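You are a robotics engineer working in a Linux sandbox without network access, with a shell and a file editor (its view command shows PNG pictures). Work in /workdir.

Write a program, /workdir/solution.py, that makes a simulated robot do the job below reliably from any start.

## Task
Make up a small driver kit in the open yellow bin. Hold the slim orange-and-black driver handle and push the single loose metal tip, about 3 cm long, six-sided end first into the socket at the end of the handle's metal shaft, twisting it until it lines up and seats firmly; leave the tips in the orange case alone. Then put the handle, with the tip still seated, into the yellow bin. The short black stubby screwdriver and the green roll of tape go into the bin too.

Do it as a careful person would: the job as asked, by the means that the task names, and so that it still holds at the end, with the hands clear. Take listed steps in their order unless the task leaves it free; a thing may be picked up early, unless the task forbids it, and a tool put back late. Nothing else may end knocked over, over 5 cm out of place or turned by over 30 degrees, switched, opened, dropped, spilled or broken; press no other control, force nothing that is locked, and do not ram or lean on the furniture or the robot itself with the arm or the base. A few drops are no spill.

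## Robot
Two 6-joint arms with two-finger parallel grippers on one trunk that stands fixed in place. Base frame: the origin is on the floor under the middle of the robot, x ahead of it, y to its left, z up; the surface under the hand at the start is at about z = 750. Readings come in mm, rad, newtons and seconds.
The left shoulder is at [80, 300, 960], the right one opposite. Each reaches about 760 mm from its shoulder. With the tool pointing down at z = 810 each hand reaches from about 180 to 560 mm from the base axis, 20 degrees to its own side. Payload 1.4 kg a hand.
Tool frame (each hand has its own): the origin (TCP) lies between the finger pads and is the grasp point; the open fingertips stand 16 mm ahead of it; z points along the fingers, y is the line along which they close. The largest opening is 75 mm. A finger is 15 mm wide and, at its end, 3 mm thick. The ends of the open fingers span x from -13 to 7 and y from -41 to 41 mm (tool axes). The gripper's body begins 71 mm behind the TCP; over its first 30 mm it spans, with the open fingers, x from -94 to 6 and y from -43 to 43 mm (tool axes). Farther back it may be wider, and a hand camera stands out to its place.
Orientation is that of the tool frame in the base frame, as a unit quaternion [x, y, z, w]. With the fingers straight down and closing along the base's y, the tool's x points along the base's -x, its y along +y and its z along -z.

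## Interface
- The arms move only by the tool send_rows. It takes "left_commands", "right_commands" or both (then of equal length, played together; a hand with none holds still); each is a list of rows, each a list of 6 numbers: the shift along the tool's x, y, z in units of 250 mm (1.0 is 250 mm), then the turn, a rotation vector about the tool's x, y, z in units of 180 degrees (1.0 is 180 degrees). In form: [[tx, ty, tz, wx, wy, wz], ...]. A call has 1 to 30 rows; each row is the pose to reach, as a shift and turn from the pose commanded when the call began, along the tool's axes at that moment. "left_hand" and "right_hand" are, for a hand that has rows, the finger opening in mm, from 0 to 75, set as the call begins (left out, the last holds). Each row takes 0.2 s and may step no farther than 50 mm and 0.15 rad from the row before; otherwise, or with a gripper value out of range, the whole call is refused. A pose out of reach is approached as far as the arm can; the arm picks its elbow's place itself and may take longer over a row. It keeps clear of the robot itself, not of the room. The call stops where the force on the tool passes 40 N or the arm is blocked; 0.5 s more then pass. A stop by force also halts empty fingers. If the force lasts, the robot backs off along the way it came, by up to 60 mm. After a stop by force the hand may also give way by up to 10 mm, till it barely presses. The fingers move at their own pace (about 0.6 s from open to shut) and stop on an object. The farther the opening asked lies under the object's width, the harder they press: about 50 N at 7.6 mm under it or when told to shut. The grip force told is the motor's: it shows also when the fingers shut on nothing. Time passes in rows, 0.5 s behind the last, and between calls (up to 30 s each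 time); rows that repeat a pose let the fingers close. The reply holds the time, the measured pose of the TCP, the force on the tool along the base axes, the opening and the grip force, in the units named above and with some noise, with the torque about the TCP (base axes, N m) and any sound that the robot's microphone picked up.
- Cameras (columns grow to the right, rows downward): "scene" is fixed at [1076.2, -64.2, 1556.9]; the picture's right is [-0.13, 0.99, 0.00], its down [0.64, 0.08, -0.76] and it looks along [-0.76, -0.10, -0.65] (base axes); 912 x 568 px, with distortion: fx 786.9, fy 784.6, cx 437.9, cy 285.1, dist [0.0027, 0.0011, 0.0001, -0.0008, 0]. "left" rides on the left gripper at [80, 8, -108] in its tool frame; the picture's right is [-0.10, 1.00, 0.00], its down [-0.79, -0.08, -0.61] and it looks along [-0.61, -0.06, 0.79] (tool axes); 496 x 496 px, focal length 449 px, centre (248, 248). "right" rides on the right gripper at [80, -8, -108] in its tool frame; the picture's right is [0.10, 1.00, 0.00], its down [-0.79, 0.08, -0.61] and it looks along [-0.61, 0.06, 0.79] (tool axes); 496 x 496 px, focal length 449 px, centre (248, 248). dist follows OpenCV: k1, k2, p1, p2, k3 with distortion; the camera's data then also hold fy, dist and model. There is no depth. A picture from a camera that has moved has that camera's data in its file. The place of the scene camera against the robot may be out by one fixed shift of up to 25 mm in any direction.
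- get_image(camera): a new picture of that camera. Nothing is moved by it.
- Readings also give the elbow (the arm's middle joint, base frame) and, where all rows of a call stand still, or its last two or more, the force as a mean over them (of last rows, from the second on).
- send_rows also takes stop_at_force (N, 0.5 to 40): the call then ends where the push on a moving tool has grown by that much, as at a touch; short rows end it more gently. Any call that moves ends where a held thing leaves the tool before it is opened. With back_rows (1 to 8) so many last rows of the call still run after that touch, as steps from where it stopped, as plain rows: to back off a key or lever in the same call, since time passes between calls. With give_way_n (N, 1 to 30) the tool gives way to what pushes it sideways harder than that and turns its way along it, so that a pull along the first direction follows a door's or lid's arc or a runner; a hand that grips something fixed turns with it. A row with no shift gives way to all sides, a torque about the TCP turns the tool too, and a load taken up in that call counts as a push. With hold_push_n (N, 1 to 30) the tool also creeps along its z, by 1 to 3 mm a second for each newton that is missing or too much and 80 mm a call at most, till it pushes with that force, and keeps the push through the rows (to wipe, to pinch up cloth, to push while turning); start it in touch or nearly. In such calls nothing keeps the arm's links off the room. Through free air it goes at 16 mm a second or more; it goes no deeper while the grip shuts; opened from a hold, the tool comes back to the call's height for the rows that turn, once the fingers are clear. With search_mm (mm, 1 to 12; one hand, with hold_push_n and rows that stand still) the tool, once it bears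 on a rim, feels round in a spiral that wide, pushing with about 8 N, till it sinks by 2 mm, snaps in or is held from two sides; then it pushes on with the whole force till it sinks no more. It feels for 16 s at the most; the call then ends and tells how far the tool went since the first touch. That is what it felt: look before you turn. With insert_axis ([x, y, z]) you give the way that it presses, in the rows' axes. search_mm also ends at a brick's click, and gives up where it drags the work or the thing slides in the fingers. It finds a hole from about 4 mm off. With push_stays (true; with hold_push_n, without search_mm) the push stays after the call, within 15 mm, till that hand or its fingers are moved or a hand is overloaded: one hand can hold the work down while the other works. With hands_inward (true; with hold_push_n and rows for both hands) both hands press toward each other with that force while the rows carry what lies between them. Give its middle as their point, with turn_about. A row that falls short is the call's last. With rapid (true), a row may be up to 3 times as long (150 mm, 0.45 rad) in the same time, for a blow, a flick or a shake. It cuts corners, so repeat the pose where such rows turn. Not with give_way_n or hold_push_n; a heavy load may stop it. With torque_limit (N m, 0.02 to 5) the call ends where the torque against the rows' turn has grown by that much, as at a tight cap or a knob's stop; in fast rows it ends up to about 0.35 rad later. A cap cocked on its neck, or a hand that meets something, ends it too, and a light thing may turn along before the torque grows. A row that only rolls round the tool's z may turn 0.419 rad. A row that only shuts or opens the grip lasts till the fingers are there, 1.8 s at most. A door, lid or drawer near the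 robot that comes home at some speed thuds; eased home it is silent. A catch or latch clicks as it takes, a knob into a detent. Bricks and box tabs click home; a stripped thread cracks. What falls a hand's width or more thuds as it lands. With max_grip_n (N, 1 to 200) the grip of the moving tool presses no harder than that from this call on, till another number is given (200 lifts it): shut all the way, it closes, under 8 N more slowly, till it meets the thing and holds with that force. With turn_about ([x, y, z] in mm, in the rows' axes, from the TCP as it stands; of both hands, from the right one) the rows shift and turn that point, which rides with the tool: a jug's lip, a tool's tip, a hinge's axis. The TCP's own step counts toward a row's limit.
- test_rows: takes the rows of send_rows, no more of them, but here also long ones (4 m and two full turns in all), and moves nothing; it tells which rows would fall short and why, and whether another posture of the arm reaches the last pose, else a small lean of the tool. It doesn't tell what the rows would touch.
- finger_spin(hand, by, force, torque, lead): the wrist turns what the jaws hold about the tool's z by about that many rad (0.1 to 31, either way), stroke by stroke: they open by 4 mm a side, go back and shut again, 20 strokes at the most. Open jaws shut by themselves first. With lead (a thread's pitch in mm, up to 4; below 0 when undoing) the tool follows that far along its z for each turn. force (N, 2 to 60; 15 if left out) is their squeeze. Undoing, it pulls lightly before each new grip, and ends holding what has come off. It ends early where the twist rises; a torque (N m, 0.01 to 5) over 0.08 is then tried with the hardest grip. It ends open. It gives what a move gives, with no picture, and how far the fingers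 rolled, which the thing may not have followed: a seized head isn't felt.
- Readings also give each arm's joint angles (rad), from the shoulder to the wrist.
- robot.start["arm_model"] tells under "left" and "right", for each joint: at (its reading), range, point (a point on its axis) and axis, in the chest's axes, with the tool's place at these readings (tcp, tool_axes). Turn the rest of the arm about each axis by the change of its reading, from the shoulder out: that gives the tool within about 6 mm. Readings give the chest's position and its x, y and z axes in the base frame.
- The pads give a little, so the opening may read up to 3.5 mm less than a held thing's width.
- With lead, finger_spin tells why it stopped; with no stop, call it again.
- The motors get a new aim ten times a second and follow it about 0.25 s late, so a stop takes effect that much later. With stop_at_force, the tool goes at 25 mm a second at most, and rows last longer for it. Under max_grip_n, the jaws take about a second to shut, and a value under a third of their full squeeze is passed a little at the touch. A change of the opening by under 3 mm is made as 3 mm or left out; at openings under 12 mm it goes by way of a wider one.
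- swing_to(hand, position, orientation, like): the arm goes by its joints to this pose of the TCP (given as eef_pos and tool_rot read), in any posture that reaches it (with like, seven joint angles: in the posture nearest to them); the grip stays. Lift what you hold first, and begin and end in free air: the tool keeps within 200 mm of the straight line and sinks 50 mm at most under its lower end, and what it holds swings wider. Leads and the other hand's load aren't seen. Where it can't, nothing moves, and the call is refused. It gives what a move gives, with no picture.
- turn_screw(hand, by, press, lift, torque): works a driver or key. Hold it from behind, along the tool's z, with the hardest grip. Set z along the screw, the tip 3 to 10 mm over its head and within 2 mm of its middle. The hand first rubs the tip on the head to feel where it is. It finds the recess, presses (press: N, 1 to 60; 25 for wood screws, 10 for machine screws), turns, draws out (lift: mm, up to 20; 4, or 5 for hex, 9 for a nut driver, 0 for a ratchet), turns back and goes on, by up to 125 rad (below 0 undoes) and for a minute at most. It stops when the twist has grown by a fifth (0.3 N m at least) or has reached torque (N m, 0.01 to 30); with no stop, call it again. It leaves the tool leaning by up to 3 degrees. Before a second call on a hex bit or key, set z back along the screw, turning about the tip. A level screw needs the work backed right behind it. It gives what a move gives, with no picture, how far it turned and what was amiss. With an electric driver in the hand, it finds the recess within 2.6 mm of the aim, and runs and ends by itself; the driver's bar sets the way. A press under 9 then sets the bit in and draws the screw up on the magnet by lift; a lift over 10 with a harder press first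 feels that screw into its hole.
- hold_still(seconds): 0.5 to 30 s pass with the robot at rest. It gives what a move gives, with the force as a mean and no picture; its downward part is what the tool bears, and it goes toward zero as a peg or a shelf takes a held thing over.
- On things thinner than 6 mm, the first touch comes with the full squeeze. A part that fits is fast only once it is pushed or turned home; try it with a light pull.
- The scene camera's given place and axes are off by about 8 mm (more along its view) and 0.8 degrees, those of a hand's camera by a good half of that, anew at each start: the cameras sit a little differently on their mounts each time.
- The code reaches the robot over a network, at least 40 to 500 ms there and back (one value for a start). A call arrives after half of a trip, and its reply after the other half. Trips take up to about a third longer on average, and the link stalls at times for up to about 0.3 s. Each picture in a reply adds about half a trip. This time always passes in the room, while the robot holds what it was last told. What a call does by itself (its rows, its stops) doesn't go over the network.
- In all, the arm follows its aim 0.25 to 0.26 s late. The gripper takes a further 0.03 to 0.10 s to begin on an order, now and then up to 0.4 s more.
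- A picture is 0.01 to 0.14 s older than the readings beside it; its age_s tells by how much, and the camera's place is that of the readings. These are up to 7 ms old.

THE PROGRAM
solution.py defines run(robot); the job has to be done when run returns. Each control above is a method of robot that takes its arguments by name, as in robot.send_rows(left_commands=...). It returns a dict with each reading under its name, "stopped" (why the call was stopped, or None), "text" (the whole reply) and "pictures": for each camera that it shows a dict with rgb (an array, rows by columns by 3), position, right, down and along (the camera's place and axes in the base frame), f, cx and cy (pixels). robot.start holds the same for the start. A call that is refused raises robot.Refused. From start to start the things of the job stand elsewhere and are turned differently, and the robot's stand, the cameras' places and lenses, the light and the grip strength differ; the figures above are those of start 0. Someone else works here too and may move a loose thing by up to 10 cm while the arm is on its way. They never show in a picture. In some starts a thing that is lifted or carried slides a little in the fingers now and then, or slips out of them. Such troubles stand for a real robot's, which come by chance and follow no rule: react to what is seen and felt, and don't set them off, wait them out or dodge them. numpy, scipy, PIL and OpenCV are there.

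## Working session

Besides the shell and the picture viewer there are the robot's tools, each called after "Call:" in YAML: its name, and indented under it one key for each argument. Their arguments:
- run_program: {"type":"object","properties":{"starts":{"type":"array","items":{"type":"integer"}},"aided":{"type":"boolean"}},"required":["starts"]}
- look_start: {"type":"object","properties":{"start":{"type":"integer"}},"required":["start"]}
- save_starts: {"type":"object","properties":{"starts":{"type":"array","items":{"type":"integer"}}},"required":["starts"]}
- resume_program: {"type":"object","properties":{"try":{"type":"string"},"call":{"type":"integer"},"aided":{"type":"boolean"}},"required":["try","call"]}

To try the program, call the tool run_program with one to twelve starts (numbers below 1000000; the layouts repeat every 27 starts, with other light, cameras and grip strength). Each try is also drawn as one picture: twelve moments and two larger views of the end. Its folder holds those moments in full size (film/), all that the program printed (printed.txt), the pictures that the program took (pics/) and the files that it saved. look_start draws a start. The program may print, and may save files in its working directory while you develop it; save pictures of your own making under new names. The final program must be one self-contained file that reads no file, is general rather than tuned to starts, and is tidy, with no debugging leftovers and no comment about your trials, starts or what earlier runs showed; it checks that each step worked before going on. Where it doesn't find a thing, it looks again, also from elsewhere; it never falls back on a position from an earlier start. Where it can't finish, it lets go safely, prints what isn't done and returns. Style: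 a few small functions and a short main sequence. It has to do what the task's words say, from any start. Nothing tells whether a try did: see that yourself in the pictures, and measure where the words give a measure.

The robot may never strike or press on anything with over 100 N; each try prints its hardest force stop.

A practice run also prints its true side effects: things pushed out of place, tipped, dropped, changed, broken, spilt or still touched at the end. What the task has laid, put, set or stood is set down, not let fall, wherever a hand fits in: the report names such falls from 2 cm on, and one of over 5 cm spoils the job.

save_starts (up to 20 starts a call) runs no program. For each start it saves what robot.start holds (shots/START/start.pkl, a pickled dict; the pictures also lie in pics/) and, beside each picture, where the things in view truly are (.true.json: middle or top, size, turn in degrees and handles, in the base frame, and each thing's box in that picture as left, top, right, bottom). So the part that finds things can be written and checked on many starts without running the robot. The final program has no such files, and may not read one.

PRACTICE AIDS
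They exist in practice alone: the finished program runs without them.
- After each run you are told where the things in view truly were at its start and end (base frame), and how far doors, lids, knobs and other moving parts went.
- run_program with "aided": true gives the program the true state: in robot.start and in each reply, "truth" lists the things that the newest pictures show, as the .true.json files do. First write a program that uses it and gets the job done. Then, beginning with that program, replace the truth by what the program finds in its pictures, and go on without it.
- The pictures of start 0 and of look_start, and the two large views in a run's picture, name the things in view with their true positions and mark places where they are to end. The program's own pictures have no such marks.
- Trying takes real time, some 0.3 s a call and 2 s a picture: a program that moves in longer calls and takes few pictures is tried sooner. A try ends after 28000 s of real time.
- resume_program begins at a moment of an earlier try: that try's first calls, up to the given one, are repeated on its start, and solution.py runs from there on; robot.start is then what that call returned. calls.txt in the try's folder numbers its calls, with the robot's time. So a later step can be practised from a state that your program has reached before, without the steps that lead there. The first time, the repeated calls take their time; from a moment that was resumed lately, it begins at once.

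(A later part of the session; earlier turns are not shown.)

```bash
cd /workdir; ls; wc -l src/*.py; cat build.sh; cat src/a_head.py src/b_arm.py
```

```text
__pycache__
build.sh
cv.py
dbg.py
dev.py
dev_tail.py
ed.py
exp.py
exp_ins.py
exp_pick.py
fine.py
fine2.py
geo.py
kin.py
lg.sh
lv.py
pics
prof.py
runs
sg.py
shots
show.sh
soft.py
solution.py
src
start0
t_hand.py
t_scene.py
tipz.py
tools.py
view.py
vis.py
   62 src/a_head.py
  172 src/b_arm.py
  208 src/c_see.py
   62 src/d_bin.py
   62 src/e_eyes.py
  327 src/f_grip.py
  293 src/g_mate.py
   65 src/h_main.py
 1251 total
cd /workdir; cat src/*.py > solution.py; [ "$1" = dev ] && cat dev_tail.py >> solution.py; python -m py_compile solution.py && wc -l solution.py
"""Seat the loose tip in the driver handle, then put handle, stubby driver and tape into the bin.

Lengths are in mm and forces in N. A pose is a pair (position, rotation matrix) in the base frame.
"""
import re
from contextlib import suppress
from dataclasses import dataclass, replace
from itertools import product

import cv2
import numpy as np
from scipy import ndimage, optimize
from scipy.spatial.transform import Rotation

TABLE = 750.0
UP = np.array([0.0, 0.0, 1.0])
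SIDE = {"left": 1, "right": -1}
OTHER = {"left": "right", "right": "left"}


class Failed(Exception):
    """A step did not work out."""


def unit(v):
    return np.asarray(v, float) / np.linalg.norm(v)


def ramp(v, zero, one):
    return np.clip((v - zero) / (one - zero), 0, 1)


def heading(degrees):
    return np.array([np.cos(np.radians(degrees)), np.sin(np.radians(degrees)), 0.0])


def bearing(v):
    return np.degrees(np.arctan2(v[1], v[0]))


def rx(a):
    return np.array([[1, 0, 0], [0, np.cos(a), -np.sin(a)], [0, np.sin(a), np.cos(a)]])


def ry(a):
    return np.array([[np.cos(a), 0, np.sin(a)], [0, 1, 0], [-np.sin(a), 0, np.cos(a)]])


def rz(a):
    return np.array([[np.cos(a), -np.sin(a), 0], [np.sin(a), np.cos(a), 0], [0, 0, 1]])


def turned(degrees):
    """Rotation matrix of a rotation vector in degrees."""
    return Rotation.from_rotvec(np.radians(degrees)).as_matrix()


def down(yaw, pitch=0, roll=0):
    """Fingers down, tool x heading `yaw`; then rolled about that heading and pitched about tool y."""
    return rz(np.radians(yaw)) @ rx(np.pi + np.radians(roll)) @ ry(np.radians(pitch))


# ---------------------------------------------------------------- the arms

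UPPER_ARM, FOREARM, FOREARM_BEND, WRIST = 264.0, 252.2, 0.240, 74.2
TCP_OFFSET = np.array([43.95, 0, 166.08])
LOWEST = np.array([-2.58, -1.536, FOREARM_BEND + 0.15, -1.536, -1.536, -2.059])
HIGHEST = np.array([2.58, 2.059, 3.054, 1.536, 1.536, 2.059])
STIFFNESS = np.array([80, 80, 80, 10, 10, 10]) * 1000.0  # N mm per rad
STICTION = np.array([0.004, 0.014, 0.005, 0.007, 0.008, 0.008])  # rad


def base(hand):
    return np.array([60, 300 * SIDE[hand], 960.0])


def chain(hand, q):
    """A point on each joint's axis, these axes, and the tool's orientation."""
    turret = rz(q[0])
    shoulder = base(hand) + 20 * turret[:, 0]
    elbow = shoulder + UPPER_ARM * (turret @ ry(q[1]))[:, 2]
    knuckle = elbow + FOREARM * (turret @ ry(q[1] + q[2] - FOREARM_BEND))[:, 2]
    link = turret @ ry(q[1] + q[2] + q[3])
    wrist, R = knuckle + WRIST * link[:, 2], link @ rx(q[4]) @ rz(q[5])
    return [base(hand), shoulder, elbow, knuckle, wrist, wrist], [UP, *3 * [turret[:, 1]], link[:, 0], R[:, 2]], R


def forward(hand, q):
    points, _, R = chain(hand, q)
    return points[-1] + R @ TCP_OFFSET, R


def inverse(hand, pose):
    wrist = pose[0] - pose[1] @ TCP_OFFSET - base(hand)
    turret = np.arctan2(wrist[1], wrist[0])
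    M = rz(-turret) @ pose[1]
    pitch = np.arctan2(M[0, 2], M[2, 2]) % (2 * np.pi)
    r, z = np.hypot(*wrist[:2]) - 20 - WRIST * np.sin(pitch), wrist[2] - WRIST * np.cos(pitch)
    bend = np.arccos(np.clip((r * r + z * z - UPPER_ARM ** 2 - FOREARM ** 2) / (2 * UPPER_ARM * FOREARM), -1, 1))
    shoulder = np.arctan2(r, z) - np.arctan2(FOREARM * np.sin(bend), UPPER_ARM + FOREARM * np.cos(bend))
    elbow = bend + FOREARM_BEND
    return np.array([turret, shoulder, elbow, pitch - shoulder - elbow, -np.arcsin(M[1, 2]), np.arctan2(M[1, 0], M[1, 1])])


def slack(hand, pose, joints=slice(6)):
    """How far the joints stay from their limits at a pose, in rad; below zero out of reach."""
    q = inverse(hand, pose)
    return np.minimum(q - LOWEST, HIGHEST - q)[joints].min()


def lean(hand, q, point, force):
    """How far the soft joints must be sent past q to press with a force at a point."""
    points, axes, _ = chain(hand, q)
    return np.cross(axes, point - np.array(points)) @ force / STIFFNESS


def raised(pose, height):
    return pose[0] + height * UP, pose[1]


def leaned_out(hand, pose, degrees):
    """The pose with the fingers swung away from the arm's base."""
    return pose[0], turned(unit(np.cross(pose[0] - base(hand), UP)) * degrees) @ pose[1]


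def column(hand, pose, top):
    """Poses straight up from a pose to a height, leaning out where the arm could not reach otherwise."""
    poses, degrees = [pose], 0
    for z in np.linspace(pose[0][2], top, int(np.ceil(max(top - pose[0][2], 0) / 30)) + 1)[1:]:
        upright = np.append(pose[0][:2], z), pose[1]
        while degrees < min(z - pose[0][2], 120) / 2 and slack(hand, leaned_out(hand, upright, degrees), [2, 3]) < 0.08:
            degrees += 2
        poses.append(leaned_out(hand, upright, degrees))
    return poses


def waypoints(hand, stations):
    """Joint positions from the first station through the others, close enough together to be rows."""
    path = []
    for a, b in zip(stations, stations[1:]):
        (p, R), (p1, R1) = forward(hand, a), forward(hand, b)
        turn = Rotation.from_matrix(R.T @ R1).magnitude()
        rows = max(np.linalg.norm(p1 - p) / 35, turn / 0.11, abs(b - a).max() / 0.09, abs(b - a)[:3].max() / 0.065)
        path += list(np.linspace(a, b, int(rows) + 2)[1:])
    return path


class Arms:
    """Moves the arms by their joints, and learns by how much these trail their commands."""

    def __init__(self, robot):
        self.robot, self.state, self.sounds = robot, robot.start, []
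        self.command = {hand: self.joints(hand) for hand in SIDE}
        self.trail = {hand: np.zeros(6) for hand in SIDE}

    def pose(self, hand):
        return np.array(self.state[f"{hand}_eef_pos"]), Rotation.from_quat(self.state[f"{hand}_tool_rot"]).as_matrix()

    def joints(self, hand):
        return inverse(hand, self.pose(hand))

    def aim(self, hand):
        return self.command[hand] - self.trail[hand]

    def gap(self, hand):
        return self.state[f"{hand}_finger_gap"]

    def sent(self, hand, q):
        return np.clip(q + self.trail[hand], LOWEST + 0.02, HIGHEST - 0.02)

    def rows(self, hand, path):
        p0, R0 = forward(hand, self.command[hand])
        rows, last = [], np.zeros(3)
        for q in path:
            p, R = forward(hand, self.sent(hand, q))
            turn = Rotation.from_matrix(R0.T @ R).as_rotvec() / np.pi
            last = turn - 2 * unit(turn) if np.linalg.norm(turn - last) > 1 else turn
            rows.append([*(p - p0) @ R0 / 250, *last])
        return {f"{hand}_commands": np.array(rows).tolist()}

    def allows(self, hand, stations):
        """Whether the arm can pass these joint positions without meeting the robot itself."""
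        path = waypoints(hand, [self.aim(hand), *stations])
        path = path[::-(len(path) // 30 + 1)][::-1]
        return "fall short" not in self.robot.test_rows(**self.rows(hand, path))["text"]

    def send(self, paths, **options):
        """Play one call's rows; raises Failed where the call is cut short."""
        for hand, path in paths.items():
            options.update(self.rows(hand, path))
        try:
            self.state = self.robot.send_rows(**options)
        except self.robot.Refused as refusal:
            raise Failed(f"a move was refused: {refusal}")
        self.sounds += re.findall("snap|pop", str(self.state.get("heard")))
        stop = self.state["stopped"] or ("out of reach" in self.state["text"] and "out of reach")
        for hand, path in paths.items():
            self.command[hand] = self.joints(hand) if stop else self.sent(hand, path[-1])
        if stop:
            raise Failed(f"a move was cut short: {stop}")

    def follow(self, hand, stations, gap=None, **options):
        path = waypoints(hand, [self.aim(hand), *stations])
        if gap is not None:
            options[f"{hand}_hand"] = gap
        for start in range(0, len(path), 20):
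            self.send({hand: path[start:start + 20]}, **options)

    def learn(self, hand, wanted, gain=1.0):
        self.trail[hand] = np.clip(self.trail[hand] + gain * (wanted - self.joints(hand)), -0.08, 0.08)

    def move(self, hand, stations, gap=None):
        """Move through free air."""
        self.follow(hand, stations, gap)
        self.learn(hand, stations[-1], 0.7)

    def ease(self, hand, goal, away, *onward):
        """Come to `goal` from the side of `away`, every joint far enough to take up its friction."""
        back = np.where(away - goal < -0.004, -1, 1) * np.maximum(abs(away - goal), 3 * STICTION)
        self.follow(hand, [goal + k * back for k in (1, 1, 0.8, 0.6, 0.4, 0.2, 0)] + list(onward))

    def hover(self, hand, pose):
        q = inverse(hand, pose)
        self.ease(hand, q, inverse(hand, raised(pose, 15)))
        self.learn(hand, q)

    def touch(self, hand, pose):
        """Press the fingertips lightly on what lies under them."""
        q, near = inverse(hand, pose), inverse(hand, raised(pose, 6))
        self.ease(hand, near, inverse(hand, raised(pose, 21)), near, q, q + lean(hand, q, pose[0], -3 * UP))

    def set_gap(self, hand, gap, squeeze=200):
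        self.follow(hand, 5 * [self.aim(hand)], gap, max_grip_n=squeeze)
```

```bash
cd /workdir; cat src/c_see.py src/d_bin.py src/e_eyes.py
```

```text
# ---------------------------------------------------------------- pictures

class View:
    """A picture with its camera. Colours are scaled so that the pale mat is white, and its shadows grey."""

    def __init__(self, picture, origin, axes):
        self.origin, self.axes = origin, axes
        self.focal = np.array([picture["f"], picture.get("fy", picture["f"])])
        self.centre = np.array([picture["cx"], picture["cy"]]) - 0.5
        self.dist = picture.get("dist", np.zeros(5))
        rgb = picture["rgb"].astype(np.float32)
        top = rgb.max(2)
        pale = rgb.min(2) > 0.68 * top
        pale &= top >= np.percentile(top[pale], 70)
        image = rgb / np.median(rgb[pale], 0)
        grey = ramp(light(image), 0.2, 0.3) * ramp(np.ptp(image, axis=2) / (light(image) + 0.05), 0.3, 0.15)
        cast = cv2.GaussianBlur(image * grey[..., None], (0, 0), 7) + 0.01
        self.image = image / cast * light(cast)[..., None]
        self.open = np.ones(top.shape, np.float32)
        self.trust = 0.5  # how well a part of a thing is taken to fit where it is out of sight

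    def mask_fingers(self, pose, gap):
        """Mark where the camera's own gripper hides the room."""
        p, R = pose
        rows, columns = np.indices(self.open.shape)
        flat = (np.stack([columns, rows], -1) - self.centre) / self.focal
        eye, ray = (self.origin - p) @ R, np.dstack([flat, self.open]) @ self.axes.T @ R
        step = (eye[0] - 9) / np.maximum(-ray[..., 0], 1e-3)
        y, z = eye[1] + ray[..., 1] * step, eye[2] + ray[..., 2] * step
        y_far = abs(eye[1] + ray[..., 1] * step * (1.2 + (16 - z) / 100))
        beside = abs(y) > gap / 2 + 8 + (16 - z) / 2.5
        self.open *= (z > 19) | ((z > -66) & ((y_far < gap / 2) | beside))

    def pixel(self, points):
        u = ((points - self.origin) @ self.axes).astype(np.float32)
        x, y = np.moveaxis(np.clip(u[..., :2] / np.maximum(u[..., 2:], 1), -1.3, 1.3), -1, 0)
        k1, k2, p1, p2, k3 = self.dist
        r = x * x + y * y
        bent = [x * k + 2 * p1 * x * y + p2 * (r + 2 * x * x), y * k + 2 * p2 * x * y + p1 * (r + 2 * y * y)]
        return (np.stack(bent, -1) * self.focal + self.centre).astype(np.float32)

    def sample(self, points):
        return cv2.remap(self.image, self.pixel(points), None, cv2.INTER_LINEAR)

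    def rate(self, colour, points, hidden):
        """How well a table of points shows a colour, from 0 to 1; `hidden` for those out of sight."""
        pixels = self.pixel(points)
        seen = cv2.remap(self.open, pixels, None, cv2.INTER_NEAREST)
        return np.where(seen, colour(cv2.remap(self.image, pixels, None, cv2.INTER_LINEAR)), hidden)

    def strip(self, start, along, across, s, t):
        return self.sample(start + s[:, None, None] * along + t[None, :, None] * across)

    def frame(self, point, axis):
        """For a rod through a point: the direction across it in the picture, and that toward the camera."""
        across = unit(np.cross(axis, point - self.origin))
        return across, np.cross(axis, across)


def light(c):
    return (c[..., 0] + c[..., 1] + c[..., 2]) / 3


def warmth(c):
    return (c[..., 0] - c[..., 2]) / (c[..., 0] + c[..., 2] + 0.1)


def hue(c):
    return (c[..., 1] - c[..., 2]) / np.maximum(c[..., 0] - c[..., 2], 0.02)


def orange(c):
    return ramp(warmth(c), 0.22, 0.38) * ramp(hue(c), 0.75, 0.65) * ramp(c[..., 0], 0.3, 0.45)


def yellow(c):
    return ramp(warmth(c), 0.1, 0.22) * ramp(hue(c), 0.6, 0.7)


def brass(c):
    return ramp(warmth(c), 0.02, 0.11) * ramp(warmth(c), 0.6, 0.45) * ramp(hue(c), 0.35, 0.55)


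def green(c):
    return ramp((c[..., 1] - np.maximum(c[..., 0], c[..., 2])) / (c[..., 1] + 0.05), 0.08, 0.22)


def black(c):
    return ramp(light(c), 0.55, 0.38) * ramp(abs(c[..., 0] - c[..., 1]), 0.07, 0.035)


def not_black(c):
    return 1 - black(c) * ramp(light(c), 0.42, 0.27)


def dark(c):
    return ramp(light(c), 0.9, 0.5)


def mat(c):
    return ramp(light(c), 0.3, 0.5) * ramp(abs(warmth(c)), 0.16, 0.06) * (1 - green(c))


def other_than(colour):
    return lambda c: 1 - colour(c)


# ---------------------------------------------------------------- finding things on the table

def band(start, end, radius):
    """Points on the near side of a cylinder, as (along, across, toward the camera)."""
    return np.array([(s, radius * t, radius * np.sqrt(1 - t * t))
                     for s in np.linspace(start, end, 8) for t in (-0.85, -0.45, 0, 0.45, 0.85)])


def flanks(colour, start, end, offset):
    """The ground on either side of a rod."""
    return [(colour, np.array([(s, side * (offset + k), 0) for s in np.linspace(start, end, 8) for k in (0, 2)]))
            for side in (-1, 1)]


def ring(height, radii, start=0, end=360):
    return np.array([(height, *(r * heading(a))[:2]) for r in radii for a in np.arange(start, end, 15)])


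@dataclass
class Shape:
    """A turned body: its radius, its ends along its axis, the height of its middle over the table, and
    the colours that groups of points show. The first colour is the one that catches the eye."""
    radius: float
    ends: tuple
    height: float
    marks: list


SHAPES = {  # the axis points to the tip's six-sided end, the handle's socket, the stubby's blade
    "tip": Shape(2.2, (-14, 14), 2, [
        (brass, band(-2, 13, 2)), (brass, band(-13, -4, 1)), (mat, ring(0, (20, 26, 32))[:, [1, 2, 0]]),
        *flanks(other_than(brass), -2, 14, 3), *flanks(other_than(brass), -14, -4, 2.3),
        (other_than(brass), band(15, 17, 2)), (other_than(brass), band(-17, -15, 1))]),
    "handle": Shape(9, (-52, 68), 9, [
        (orange, band(-2.5, 15, 8.4)), (orange, band(23, 37, 3.7)), (black, band(-39, -4.5, 9.1)),
        (other_than(orange), band(40.5, 49, 4.8)), *flanks(other_than(orange), 24, 50, 5), *flanks(not_black, -40, 15, 11.5)]),
    "stubby": Shape(17.5, (-20, 70), 17, [
        (black, band(-17, 17, 17)), (black, band(20, 30, 12)), (dark, band(57, 68, 2)),
        *flanks(not_black, -15, 15, 20), *flanks(not_black, 40, 70, 5),
        (not_black, band(-31, -24, 10) * [1, 1, 0])]),
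    "tape": Shape(31, (0, 0), 9.5, [
        (green, ring(9.5, (23, 26, 30))), (other_than(green), ring(9.5, (12, 19.5))),
        (other_than(green), np.r_[ring(9.5, (33,), 180), ring(-9.5, (33,), 0, 180)])]),
}


@dataclass
class Thing:
    name: str
    centre: np.ndarray
    yaw: float
    score: float = 0.0


def grid(reach, step):
    """Level offsets up to `reach` either way, as a table."""
    steps = np.arange(-int(reach / step), int(reach / step) + 1) * step
    return np.stack(np.meshgrid(steps, steps, [0], indexing="ij"), -1)[:, :, 0]


def match(view, name, centre, reach, step, yaws):
    """The best fit of a thing's shape within `reach` of `centre`."""
    axes = [UP if name == "tape" else heading(yaw) for yaw in yaws]
    frames = np.array([[axis, *view.frame(centre, axis)] for axis in axes])
    centres = centre + grid(reach, step).reshape(-1, 3)
    score = 1.0
    for k, (colour, marks) in enumerate(SHAPES[name].marks):
        points = (centres[:, None, None] + marks @ frames).reshape(-1, len(marks), 3)
        score = score * np.sqrt(0.02 + 0.98 * view.rate(colour, points, view.trust if k else 0.1).mean(1))
    best = score >= 0.995 * score.max()
    place, turn = np.divmod(np.flatnonzero(best)[best.sum() // 2], len(yaws))
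    return Thing(name, centres[place], yaws[turn] % 360, score.max())


def refine(view, thing):
    for step, turn in ((1.0, 3), (0.4, 1)):
        yaws = thing.yaw + turn * np.arange(-3, 4)
        yaws = {"tape": [0], "tip": [*yaws, *yaws + 180]}.get(thing.name, yaws)
        thing = match(view, thing.name, thing.centre, 4 * step, step, yaws)
    return thing


def detect(view, name, centre, reach):
    """What looks like the named thing within `reach` of `centre`, the best fit first."""
    shape = SHAPES[name]
    step = min(3.0, shape.radius / 2.2)
    points = np.array([centre[0], centre[1], TABLE + shape.height]) + grid(reach, step)
    blob = cv2.GaussianBlur(view.rate(shape.marks[0][0], points, 0), (0, 0), shape.radius / step)
    peaks = (blob == ndimage.maximum_filter(blob, int(30 / step))) & (blob > 0.02)
    blob *= cv2.GaussianBlur(view.rate(mat, points, 0.8), (0, 0), min(3 * shape.radius, 40) / step) ** 3
    yaws = [0] if name == "tape" else np.arange(0, 360, 10)
    found = [match(view, name, point, 4 * step + 2, max(step, 1.5), yaws)
             for point in points[peaks][np.argsort(-blob[peaks])[:6]]]
    found = sorted(found, key=lambda thing: -thing.score)[:2]
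    return sorted((refine(view, thing) for thing in found), key=lambda thing: -thing.score)


FLOOR = np.array([330, 50, TABLE]) + grid(600, 10)


# ---------------------------------------------------------------- the bin

BIN_LENGTH, BIN_WIDTH, BIN_HEIGHT, BIN_FRONT = 235, 150, 125, 65


@dataclass
class Bin:
    """The middle of the bin's floor, and the heading of its length toward the low front wall."""
    centre: np.ndarray
    yaw: float

    def point(self, along, across, height):
        """A point by its distance from the back wall, from the centre line and from the floor."""
        return self.centre + rz(np.radians(self.yaw)) @ [along - BIN_LENGTH / 2, across, height]

    def distance(self, points):
        half = np.array([BIN_LENGTH, BIN_WIDTH, BIN_HEIGHT]) / 2
        local = (points - self.centre) @ rz(np.radians(self.yaw)) - UP * half
        return np.linalg.norm(np.maximum(abs(local) - half, 0), axis=-1)

    def covers(self, point):
        return self.distance(np.append(point[:2], TABLE + 50)) == 0

    def faces(self):
        corners = np.array([(0, -1), (0, 1), (1, 1), (1, -1)]) * [BIN_LENGTH, BIN_WIDTH / 2]
        tops = (BIN_HEIGHT, BIN_HEIGHT, BIN_FRONT, BIN_HEIGHT)
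        faces = [[(*a, 0), (*b, 0), (*b, top), (*a, top)] for a, b, top in zip(corners, np.roll(corners, -1, 0), tops)]
        return np.array([[self.point(*corner) for corner in face] for face in [*faces, np.c_[corners, [0] * 4]]])


def fit_bin(view, guess, hand=None):
    """The bin near a guess whose outline best matches the yellow in a view, and how well it does.
    From a hand at a given place the view's height and tilt are fitted too."""
    colour = yellow(view.image)
    gain = colour - (0.3 + 0.7 * mat(view.image)) * (1 - colour) * view.open

    def outline(x):
        faces = Bin(guess.centre + [x[0], x[1], 0], guess.yaw + x[2] / 2).faces()
        if hand is not None:
            faces = hand + (faces + x[3] * UP - hand) @ turned(heading(guess.yaw + 90) * x[4] / 5)
        mask = np.zeros(gain.shape, np.uint8)
        for pixels in view.pixel(faces):
            cv2.fillConvexPoly(mask, (pixels * 16).astype(np.int32), 1, shift=4)
        return mask > 0

    x = np.zeros(3 if hand is None else 5)
    for step in (30, 15, 8):
        simplex = x + step * np.r_[np.eye(len(x)), [[-0.3] * len(x)]]
        x = optimize.minimize(lambda x: -gain[outline(x)].sum() / gain.size, x, method="Nelder-Mead",
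                              options={"initial_simplex": simplex, "xatol": 0.5, "fatol": 1e-4}).x
    match = gain[outline(x)].sum() / max(colour.sum(), 0.3 * outline(x).sum(), 1)
    return Bin(guess.centre + [x[0], x[1], 0], guess.yaw + x[2] / 2), match


def spot_bin(view):
    """A rough place of the bin, and how well it matches the view."""
    blob = cv2.GaussianBlur(view.rate(yellow, FLOOR + 65 * UP, 0), (0, 0), 5)
    centre = FLOOR.reshape(-1, 3)[blob.argmax()] + 3 * UP
    fits = [fit_bin(view, Bin(centre, bearing(centre) + turn)) for turn in (-45, 0, 45)]
    return max(fits, key=lambda fit: fit[1])


# ---------------------------------------------------------------- the cameras

def camera_axes(picture):
    return np.column_stack([picture["right"], picture["down"], picture["along"]])


def fingertips(gray):
    """The pixels of the two open fingertips, which stand dark before a brighter ground."""
    gray, found = cv2.GaussianBlur(gray, (0, 0), 0.8), []
    for left, top in ((50, 120), (296, 120)):
        window = gray[top:top + 170, left:left + 150]
        level = (np.percentile(window[-25:], 15) + np.median(window[:60])) / 2
        labels, _ = ndimage.label(window <= level)
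        rows, columns = np.nonzero(labels == 1 + np.bincount(labels[-1], minlength=2)[1:].argmax())
        first = rows.min(initial=170)
        found.append([left + np.median(np.append(columns[rows <= first + 3], 75)), top + first - 0.5])
    return np.array(found)


class Eyes:
    """Takes views. Learns from the fingertips where each hand camera sits, and keeps a map of the bare mat."""

    def __init__(self, robot, arms):
        self.robot, self.arms = robot, arms
        self.given, self.place, self.axes, self.brightest = {}, {}, {}, {}
        for hand in SIDE:
            picture, (p, R) = robot.start["pictures"][hand], arms.pose(hand)
            self.given[hand] = self.place[hand] = (picture["position"] - p) @ R
            self.axes[hand] = R.T @ camera_axes(picture)
            self.brightest[hand] = picture["rgb"].mean(2)
        self.bare = np.zeros(FLOOR.shape[:2])

    def calibrate(self, hand, picture):
        self.brightest[hand] = np.maximum(self.brightest[hand], picture["rgb"].mean(2))
        flat = (fingertips(self.brightest[hand]) + 0.5 - [picture["cx"], picture["cy"]]) / picture["f"]
        rays = np.c_[flat, [1, 1]] @ self.axes[hand].T
        rays /= rays[:, 2:]
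        place = [6, 0, 16] - rays.mean(0) * 78 / (rays[1, 1] - rays[0, 1])
        if np.linalg.norm(place - self.given[hand]) < 16 and abs(rays[0, 0] - rays[1, 0]) < 0.03:
            self.place[hand] = place

    def view(self, camera):
        picture = self.robot.get_image(camera=camera)["pictures"][camera]
        if camera == "scene":
            return View(picture, np.array(picture["position"]), camera_axes(picture))
        if self.arms.gap(camera) > 73:
            self.calibrate(camera, picture)
        p, R = self.arms.pose(camera)
        view = View(picture, p + R @ self.place[camera], R @ self.axes[camera])
        view.mask_fingers((p, R), self.arms.gap(camera))
        return view

    def chart(self, view, centre, reach):
        near = np.linalg.norm((FLOOR - centre)[..., :2], axis=-1) < reach
        self.bare = np.where(near, view.rate(mat, FLOOR, self.bare), self.bare)

    def room(self, points):
        """How far points lie from anything but bare mat."""
        free = ndimage.distance_transform_edt(np.pad(self.bare[1:-1, 1:-1] > 0.5, 1)) * 10
        return ndimage.map_coordinates(free, (points - FLOOR[0, 0]).T[:2] / 10, order=1)
```

```bash
cd /workdir; cat src/f_grip.py
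```

```text
# ---------------------------------------------------------------- handling things

LOW, HIGH = 835, 945  # heights of the TCP that clear the things on the mat, and the bin
HAND_BODY = np.array([(x, side * y, z) for side in (-1, 0, 1) for x, y, z in (
    (0, 41, 16), (7, 55, -25), (-25, 55, -25), (7, 68, -68), (-45, 68, -68), (-94, 68, -68), (-94, 43, -101),
    (50, 10, -108), (100, 15, -98), (-100, 45, -166), (0, 45, -166), (-44, 45, -240))])
WIDTH = {"tip": 4, "handle": 18, "stubby": 35, "tape": 16}
SQUEEZE = {"tip": 200, "handle": 200, "stubby": 25, "tape": 25}
SURE = {"tip": 0.7, "handle": 0.5, "stubby": 0.7, "tape": 0.75}


@dataclass
class Grip:
    """How a hand takes a thing: its heading against the thing's, its pitch, the TCP's place ahead of and
    beside the thing's centre, and a skew that the closing fingers take out."""
    turn: float
    pitch: float
    ahead: float
    beside: float = 0
    skew: float = 0

    def pose(self, thing):
        yaw = thing.yaw + self.turn
        p = thing.centre + rz(np.radians(yaw)) @ [self.ahead, self.beside, 0]
        return np.append(p[:2], TABLE + 15), down(yaw + self.skew, self.pitch)


def wall_grips(pitches):
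    return [Grip(turn, pitch, -pitch / 5, beside)
            for turn, pitch, beside in product(range(0, 360, 30), pitches, (-24, 24))]


def any_grips(name):
    pitches = (20, 0, -20, -35)
    if name == "tape":
        return wall_grips(pitches[:3])
    return [Grip(turn, pitch, -pitch / 5, 0, skew) for turn, pitch, skew in product((0, 180), pitches, (0, -25, 25))]


class Bench:
    """Finds, takes and sets down the things of the job."""

    def __init__(self, robot):
        self.arms = Arms(robot)
        self.eyes = Eyes(robot, self.arms)
        self.held = {}  # hand: the thing's name and the grip
        self.last_seen = {}
        self.bin = None

    def free_hands(self):
        return [hand for hand in SIDE if hand not in self.held]

    def bin_distance(self, pose):
        return self.bin.distance(pose[0] + HAND_BODY @ pose[1].T).min() if self.bin else 0

    def comfort(self, hand, pose):
        """From 1 for a pose well within reach and clear of the bin down to 0 for one that cannot be taken."""
        value = min(slack(hand, pose) / 0.3, 1) - 0.25
        if value > 0:
            value = min(value, slack(hand, raised(pose, 25)) / 0.2 - 0.1, self.bin_distance(pose) / 50 - 0.2)
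        return max(value, 0) / 0.75

    def route(self, hand, goal):
        """Joint stations up, across and down to a pose, as low as the bin allows; None if there is no way."""
        start = forward(hand, self.arms.aim(hand))
        for height in (LOW, HIGH):
            up, back = ([inverse(hand, p) for p in column(hand, pose, height)] for pose in (start, goal))
            across = [forward(hand, q) for q in waypoints(hand, [up[-1], back[-1]])]
            if height == HIGH or all(self.bin_distance(pose) > 30 and pose[0][2] > LOW - 20 for pose in across):
                if self.arms.allows(hand, up + back[::-1]):
                    return up + back[::-1]

    def travel(self, hand, goal, gap=None):
        stations = self.route(hand, goal)
        if not stations:
            raise Failed(f"the {hand} arm has no way to {goal[0].round()}")
        self.arms.move(hand, stations, gap)
        self.check_hold(hand)

    def stand_clear(self, hand, point):
        """Take a hand away from a point at which the other is to work. With a load it stays low over the mat."""
        p, R = self.arms.pose(hand)
        if np.linalg.norm((p - point)[:2]) > 300 and (point[1] - p[1]) * SIDE[hand] < -250:
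            return
        if hand in self.held:
            places = FLOOR[::3, ::3].reshape(-1, 3)
            places = places[((point[1] - places[:, 1]) * SIDE[hand] < -310) & (self.eyes.room(places) > 20)]
            for place in sorted(places, key=lambda place: np.linalg.norm(place - p))[:60]:
                pose = np.append(place[:2], LOW), down(bearing(base(hand) - place), self.held[hand][1].pitch)
                if self.comfort(hand, pose) > 0.5 and self.route(hand, pose):
                    return self.travel(hand, pose)
        self.park(hand)

    def park(self, hand):
        out = 30 * SIDE[hand]
        self.travel(hand, (base(hand) + 280 * heading(out) + 15 * UP, down(out + 180)))

    def look_at(self, hand, point, height=HIGH, swing=0):
        """A view of a point on the table from a free hand, or None if the hand cannot get there."""
        yaw = bearing(base(hand) - point) + swing
        for pitch in (10, 0, -10, -20, -30, -40):
            R = down(yaw, pitch)
            eye, sight = R @ self.eyes.given[hand], R @ [-0.55, 0, 1]
            p = point - eye + sight * (height + eye[2] - point[2]) / sight[2]
            out = (p - base(hand)) * [1, 1, 0]
            pose = p + unit(out) * max(0, 240 - np.linalg.norm(out)), R
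            if slack(hand, pose) > 0.1 and (height >= HIGH or self.bin_distance(pose) > 45):
                self.stand_clear(OTHER[hand], p)
                if self.route(hand, pose):
                    self.travel(hand, pose, 75)
                    view = self.eyes.view(hand)
                    self.eyes.chart(view, point, 220)
                    return view

    def sweep(self):
        """Views of the whole table within reach."""
        yield self.eyes.view("scene")
        for inward, radius, hand in product((45, 10, -25, -60), (470, 300), self.free_hands()):
            view = self.look_at(hand, (base(hand) + radius * heading(-inward * SIDE[hand])) * [1, 1, 0] + TABLE * UP)
            if view:
                yield view

    def find_bin(self):
        for view in self.sweep():
            guess, match = spot_bin(view)
            if match > 0.15:
                with suppress(Failed):
                    return self.look_at_bin(guess)
        raise Failed("the bin was not found")

    def look_at_bin(self, guess):
        """Fit the bin from above its back wall, and return that view."""
        for _ in range(3):
            pose = column("right", (guess.point(15, 0, 0), down(guess.yaw + 180, -10)), 975)[-1]
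            self.stand_clear("left", pose[0])
            self.travel("right", pose, None if "right" in self.held else 75)
            view = self.eyes.view("right")
            found, match = fit_bin(view, guess, self.arms.pose("right")[0])
            if match < 0.6:
                found, match = spot_bin(view)
            elif np.linalg.norm(found.centre - guess.centre) < 45 and abs(found.yaw - guess.yaw) < 15:
                self.bin = found
                return view
            if match < 0.2:
                break
            guess = found
        raise Failed("the bin is not where it seemed to be")

    def candidates(self, view, name, centre, reach):
        return [thing for thing in detect(view, name, centre, reach) if not self.bin.covers(thing.centre)]

    def guesses(self, name):
        if name in self.last_seen:
            yield self.last_seen[name]
        for view in self.sweep():
            found = self.candidates(view, name, FLOOR.mean((0, 1)), 520)
            yield from (thing for thing in found if thing.score > 0.6 * SURE[name])

    def examine(self, guess):
        """Look at a guess from high up and then from close by. Returns the thing if it is there."""
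        hand = min(self.free_hands(), key=lambda hand: np.linalg.norm(guess.centre - base(hand)))
        for swing in (0, 60 * SIDE[hand], -60 * SIDE[hand]):
            view = self.look_at(hand, guess.centre, HIGH, swing)
            found = view and self.candidates(view, guess.name, guess.centre, 160)
            if found and found[0].score > SURE[guess.name]:
                view = self.look_at(hand, found[0].centre, LOW, swing)
                closer = view and self.candidates(view, guess.name, found[0].centre, 130)
                return closer[0] if closer and closer[0].score > SURE[guess.name] else found[0]
            if found and found[0].score > 0.6 * SURE[guess.name]:
                guess = found[0]
            elif guess.score < SURE[guess.name]:
                break

    def find(self, name):
        for guess in self.guesses(name):
            thing = self.examine(guess)
            if thing:
                self.last_seen[name] = thing
                return thing
        raise Failed(f"the {name} was not found")

    def choose_grip(self, thing, hand, grips):
        """The best of these grips that a hand can take on a thing, or None."""
        radius = np.linalg.norm((thing.centre - base(hand))[:2])
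        natural = np.interp(radius, [200, 320, 480, 620], [20, 0, 0, -30])
        rated = []
        for grip in grips:
            p, R = pose = grip.pose(thing)
            comfort = self.comfort(hand, pose)
            if comfort > 0:
                outer_finger = p + rz(np.radians(thing.yaw + grip.turn)) @ [0, 1.8 * grip.beside, 0]
                room = min(self.eyes.room(outer_finger[None])[0], 30) if grip.beside else 0
                rated.append((comfort + room / 25 - abs(grip.pitch - natural) / 50 - abs(grip.skew) / 40, grip))
        for _, grip in sorted(rated, key=lambda pair: -pair[0])[:12]:
            self.stand_clear(OTHER[hand], thing.centre)
            if self.route(hand, raised(grip.pose(thing), -8)):
                return grip

    def choose_place(self, name, hand, grip, taker=None, grips=()):
        """Where a hand can lay a thing on bare mat so that `taker` can take it with one of `grips`."""
        places = FLOOR[::3, ::3].reshape(-1, 3) + SHAPES[name].height * UP
        for arm in {hand, taker or hand}:
            places = places[abs(np.linalg.norm((places - base(arm))[:, :2], axis=1) - 400) < 130]
        rooms = np.minimum(self.eyes.room(places), 110)
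        rated = []
        for k, yaw in product(np.argsort(-rooms)[:25], range(0, 360, 20)):
            thing = Thing(name, places[k], yaw, 1.0)
            comfort = self.comfort(hand, grip.pose(thing))
            if comfort > 0 and taker:
                comfort = min(comfort, max(self.comfort(taker, g.pose(thing)) for g in grips if not g.skew))
            if comfort > 0:
                rated.append((rooms[k] / 50 + comfort, thing))
        if not rated:
            raise Failed(f"there is no room to lay the {name} down")
        return max(rated, key=lambda pair: pair[0])[1]

    def check_hold(self, hand):
        if hand in self.held:
            name, _ = self.held[hand]
            if not 0.3 * WIDTH[name] < self.arms.gap(hand) < WIDTH[name] + 4:
                del self.held[hand]
                self.last_seen[name] = Thing(name, np.append(self.arms.pose(hand)[0][:2], TABLE), 0)
                raise Failed(f"the {hand} hand does not hold the {name}")

    def seated(self):
        return self.arms.sounds[-1:] == ["snap"]

    def in_bin(self, name):
        found = detect(self.look_at_bin(self.bin), name, self.bin.centre, BIN_LENGTH / 2)
        return any(self.bin.covers(thing.centre) and thing.score > 0.5 * SURE[name] for thing in found)

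    def sight(self, hand, thing, table_error=0):
        """The thing again, as a hand right over it sees it."""
        view = self.eyes.view(hand)
        view.origin[2] -= table_error
        view.trust = 0.9
        seen = refine(view, match(view, thing.name, thing.centre, 15, 1, thing.yaw + np.arange(-12, 13, 6)))
        if seen.score < 0.45 or (thing.name != "tape" and heading(seen.yaw) @ heading(thing.yaw) < 0):
            raise Failed(f"the {thing.name} does not lie as it did")
        return replace(seen, yaw=thing.yaw) if thing.name == "tape" else seen

    def pick(self, hand, thing, grip):
        name, arms = thing.name, self.arms
        above = raised(grip.pose(thing), max(2 * SHAPES[name].height + 10, 24))
        self.travel(hand, above, WIDTH[name] + 18)
        arms.hover(hand, above)
        thing, table_error = self.sight(hand, thing), 0
        for _ in range(6):
            goal = raised(grip.pose(thing), table_error)
            arms.touch(hand, goal)
            p = arms.pose(hand)[0]
            table_error = p[2] - TABLE - 15
            if table_error > 12:
                raise Failed(f"the fingers came down on top of something at the {name}")
            arms.learn(hand, inverse(hand, (np.append(goal[0][:2], p[2]), goal[1])), 0.8)
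            if name == "tip":
                thing = self.sight(hand, thing, table_error)
            ahead, beside, _ = (p - grip.pose(thing)[0]) @ rz(np.radians(thing.yaw + grip.turn))
            if abs(ahead) < (0.9 if name == "tip" else 3.5) and abs(beside) < 4:
                break
        self.held[hand] = name, replace(grip, skew=0)
        arms.set_gap(hand, 0, SQUEEZE[name])
        self.check_hold(hand)
        self.lift(hand, raised(goal, 10))

    def lift(self, hand, pose, height=LOW):
        self.arms.move(hand, [inverse(hand, p) for p in column(hand, pose, height)])
        self.check_hold(hand)

    def put(self, hand, pose, leeway):
        """Set the held thing down and let go, unless the hand is stopped more than `leeway` too high."""
        self.travel(hand, raised(pose, 20))
        self.arms.touch(hand, pose)
        self.check_hold(hand)
        too_high = self.arms.pose(hand)[0][2] - pose[0][2]
        if too_high < leeway:
            name, _ = self.held.pop(hand)
            self.arms.set_gap(hand, WIDTH[name] + 12)
        self.lift(hand, raised(pose, max(too_high, 0) + 10))
        return hand not in self.held

    def lay_down(self, hand, taker=None, grips=()):
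        name, grip = self.held[hand]
        place = self.choose_place(name, hand, grip, taker, grips)
        if OTHER[hand] in self.free_hands():
            self.look_at(OTHER[hand], place.centre)
            place = self.choose_place(name, hand, grip, taker, grips)
        self.stand_clear(OTHER[hand], place.centre)
        self.last_seen[name] = place
        if not self.put(hand, grip.pose(place), 25):
            raise Failed(f"something lies where the {name} was to go")

    def fetch(self, name, hand, grips):
        """Get a thing into a hand with one of these grips, laying it down in between where needed."""
        for _ in range(3):
            for holder, (held, grip) in list(self.held.items()):
                if held == name and holder == hand and grip in grips:
                    return
                if held == name or holder == hand:
                    self.lay_down(holder, *((hand, grips) if held == name else ()))
            thing = self.find(name)
            helpers = sorted(self.free_hands(), key=lambda free: np.linalg.norm(thing.centre - base(free)))
            for taker, choice in [(hand, grips)] + [(helper, any_grips(name)) for helper in helpers]:
                grip = self.choose_grip(thing, taker, choice)
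                if grip:
                    self.pick(taker, thing, grip)
                    break
            else:
                raise Failed(f"the {name} cannot be reached")
        raise Failed(f"the {name} could not be brought into the {hand} hand")

    def clear_hands(self):
        """Lay down whatever is held, and take both hands out of the way."""
        for hand in SIDE:
            with suppress(Failed):
                self.check_hold(hand)
            with suppress(Failed):
                if hand not in self.held and self.arms.gap(hand) < 60:
                    self.arms.set_gap(hand, self.arms.gap(hand) + 12)
                self.lift(hand, raised(self.arms.pose(hand), 5))
        for hand in 2 * list(SIDE):
            with suppress(Failed):
                if hand in self.held:
                    self.lay_down(hand)
                self.park(hand)
```

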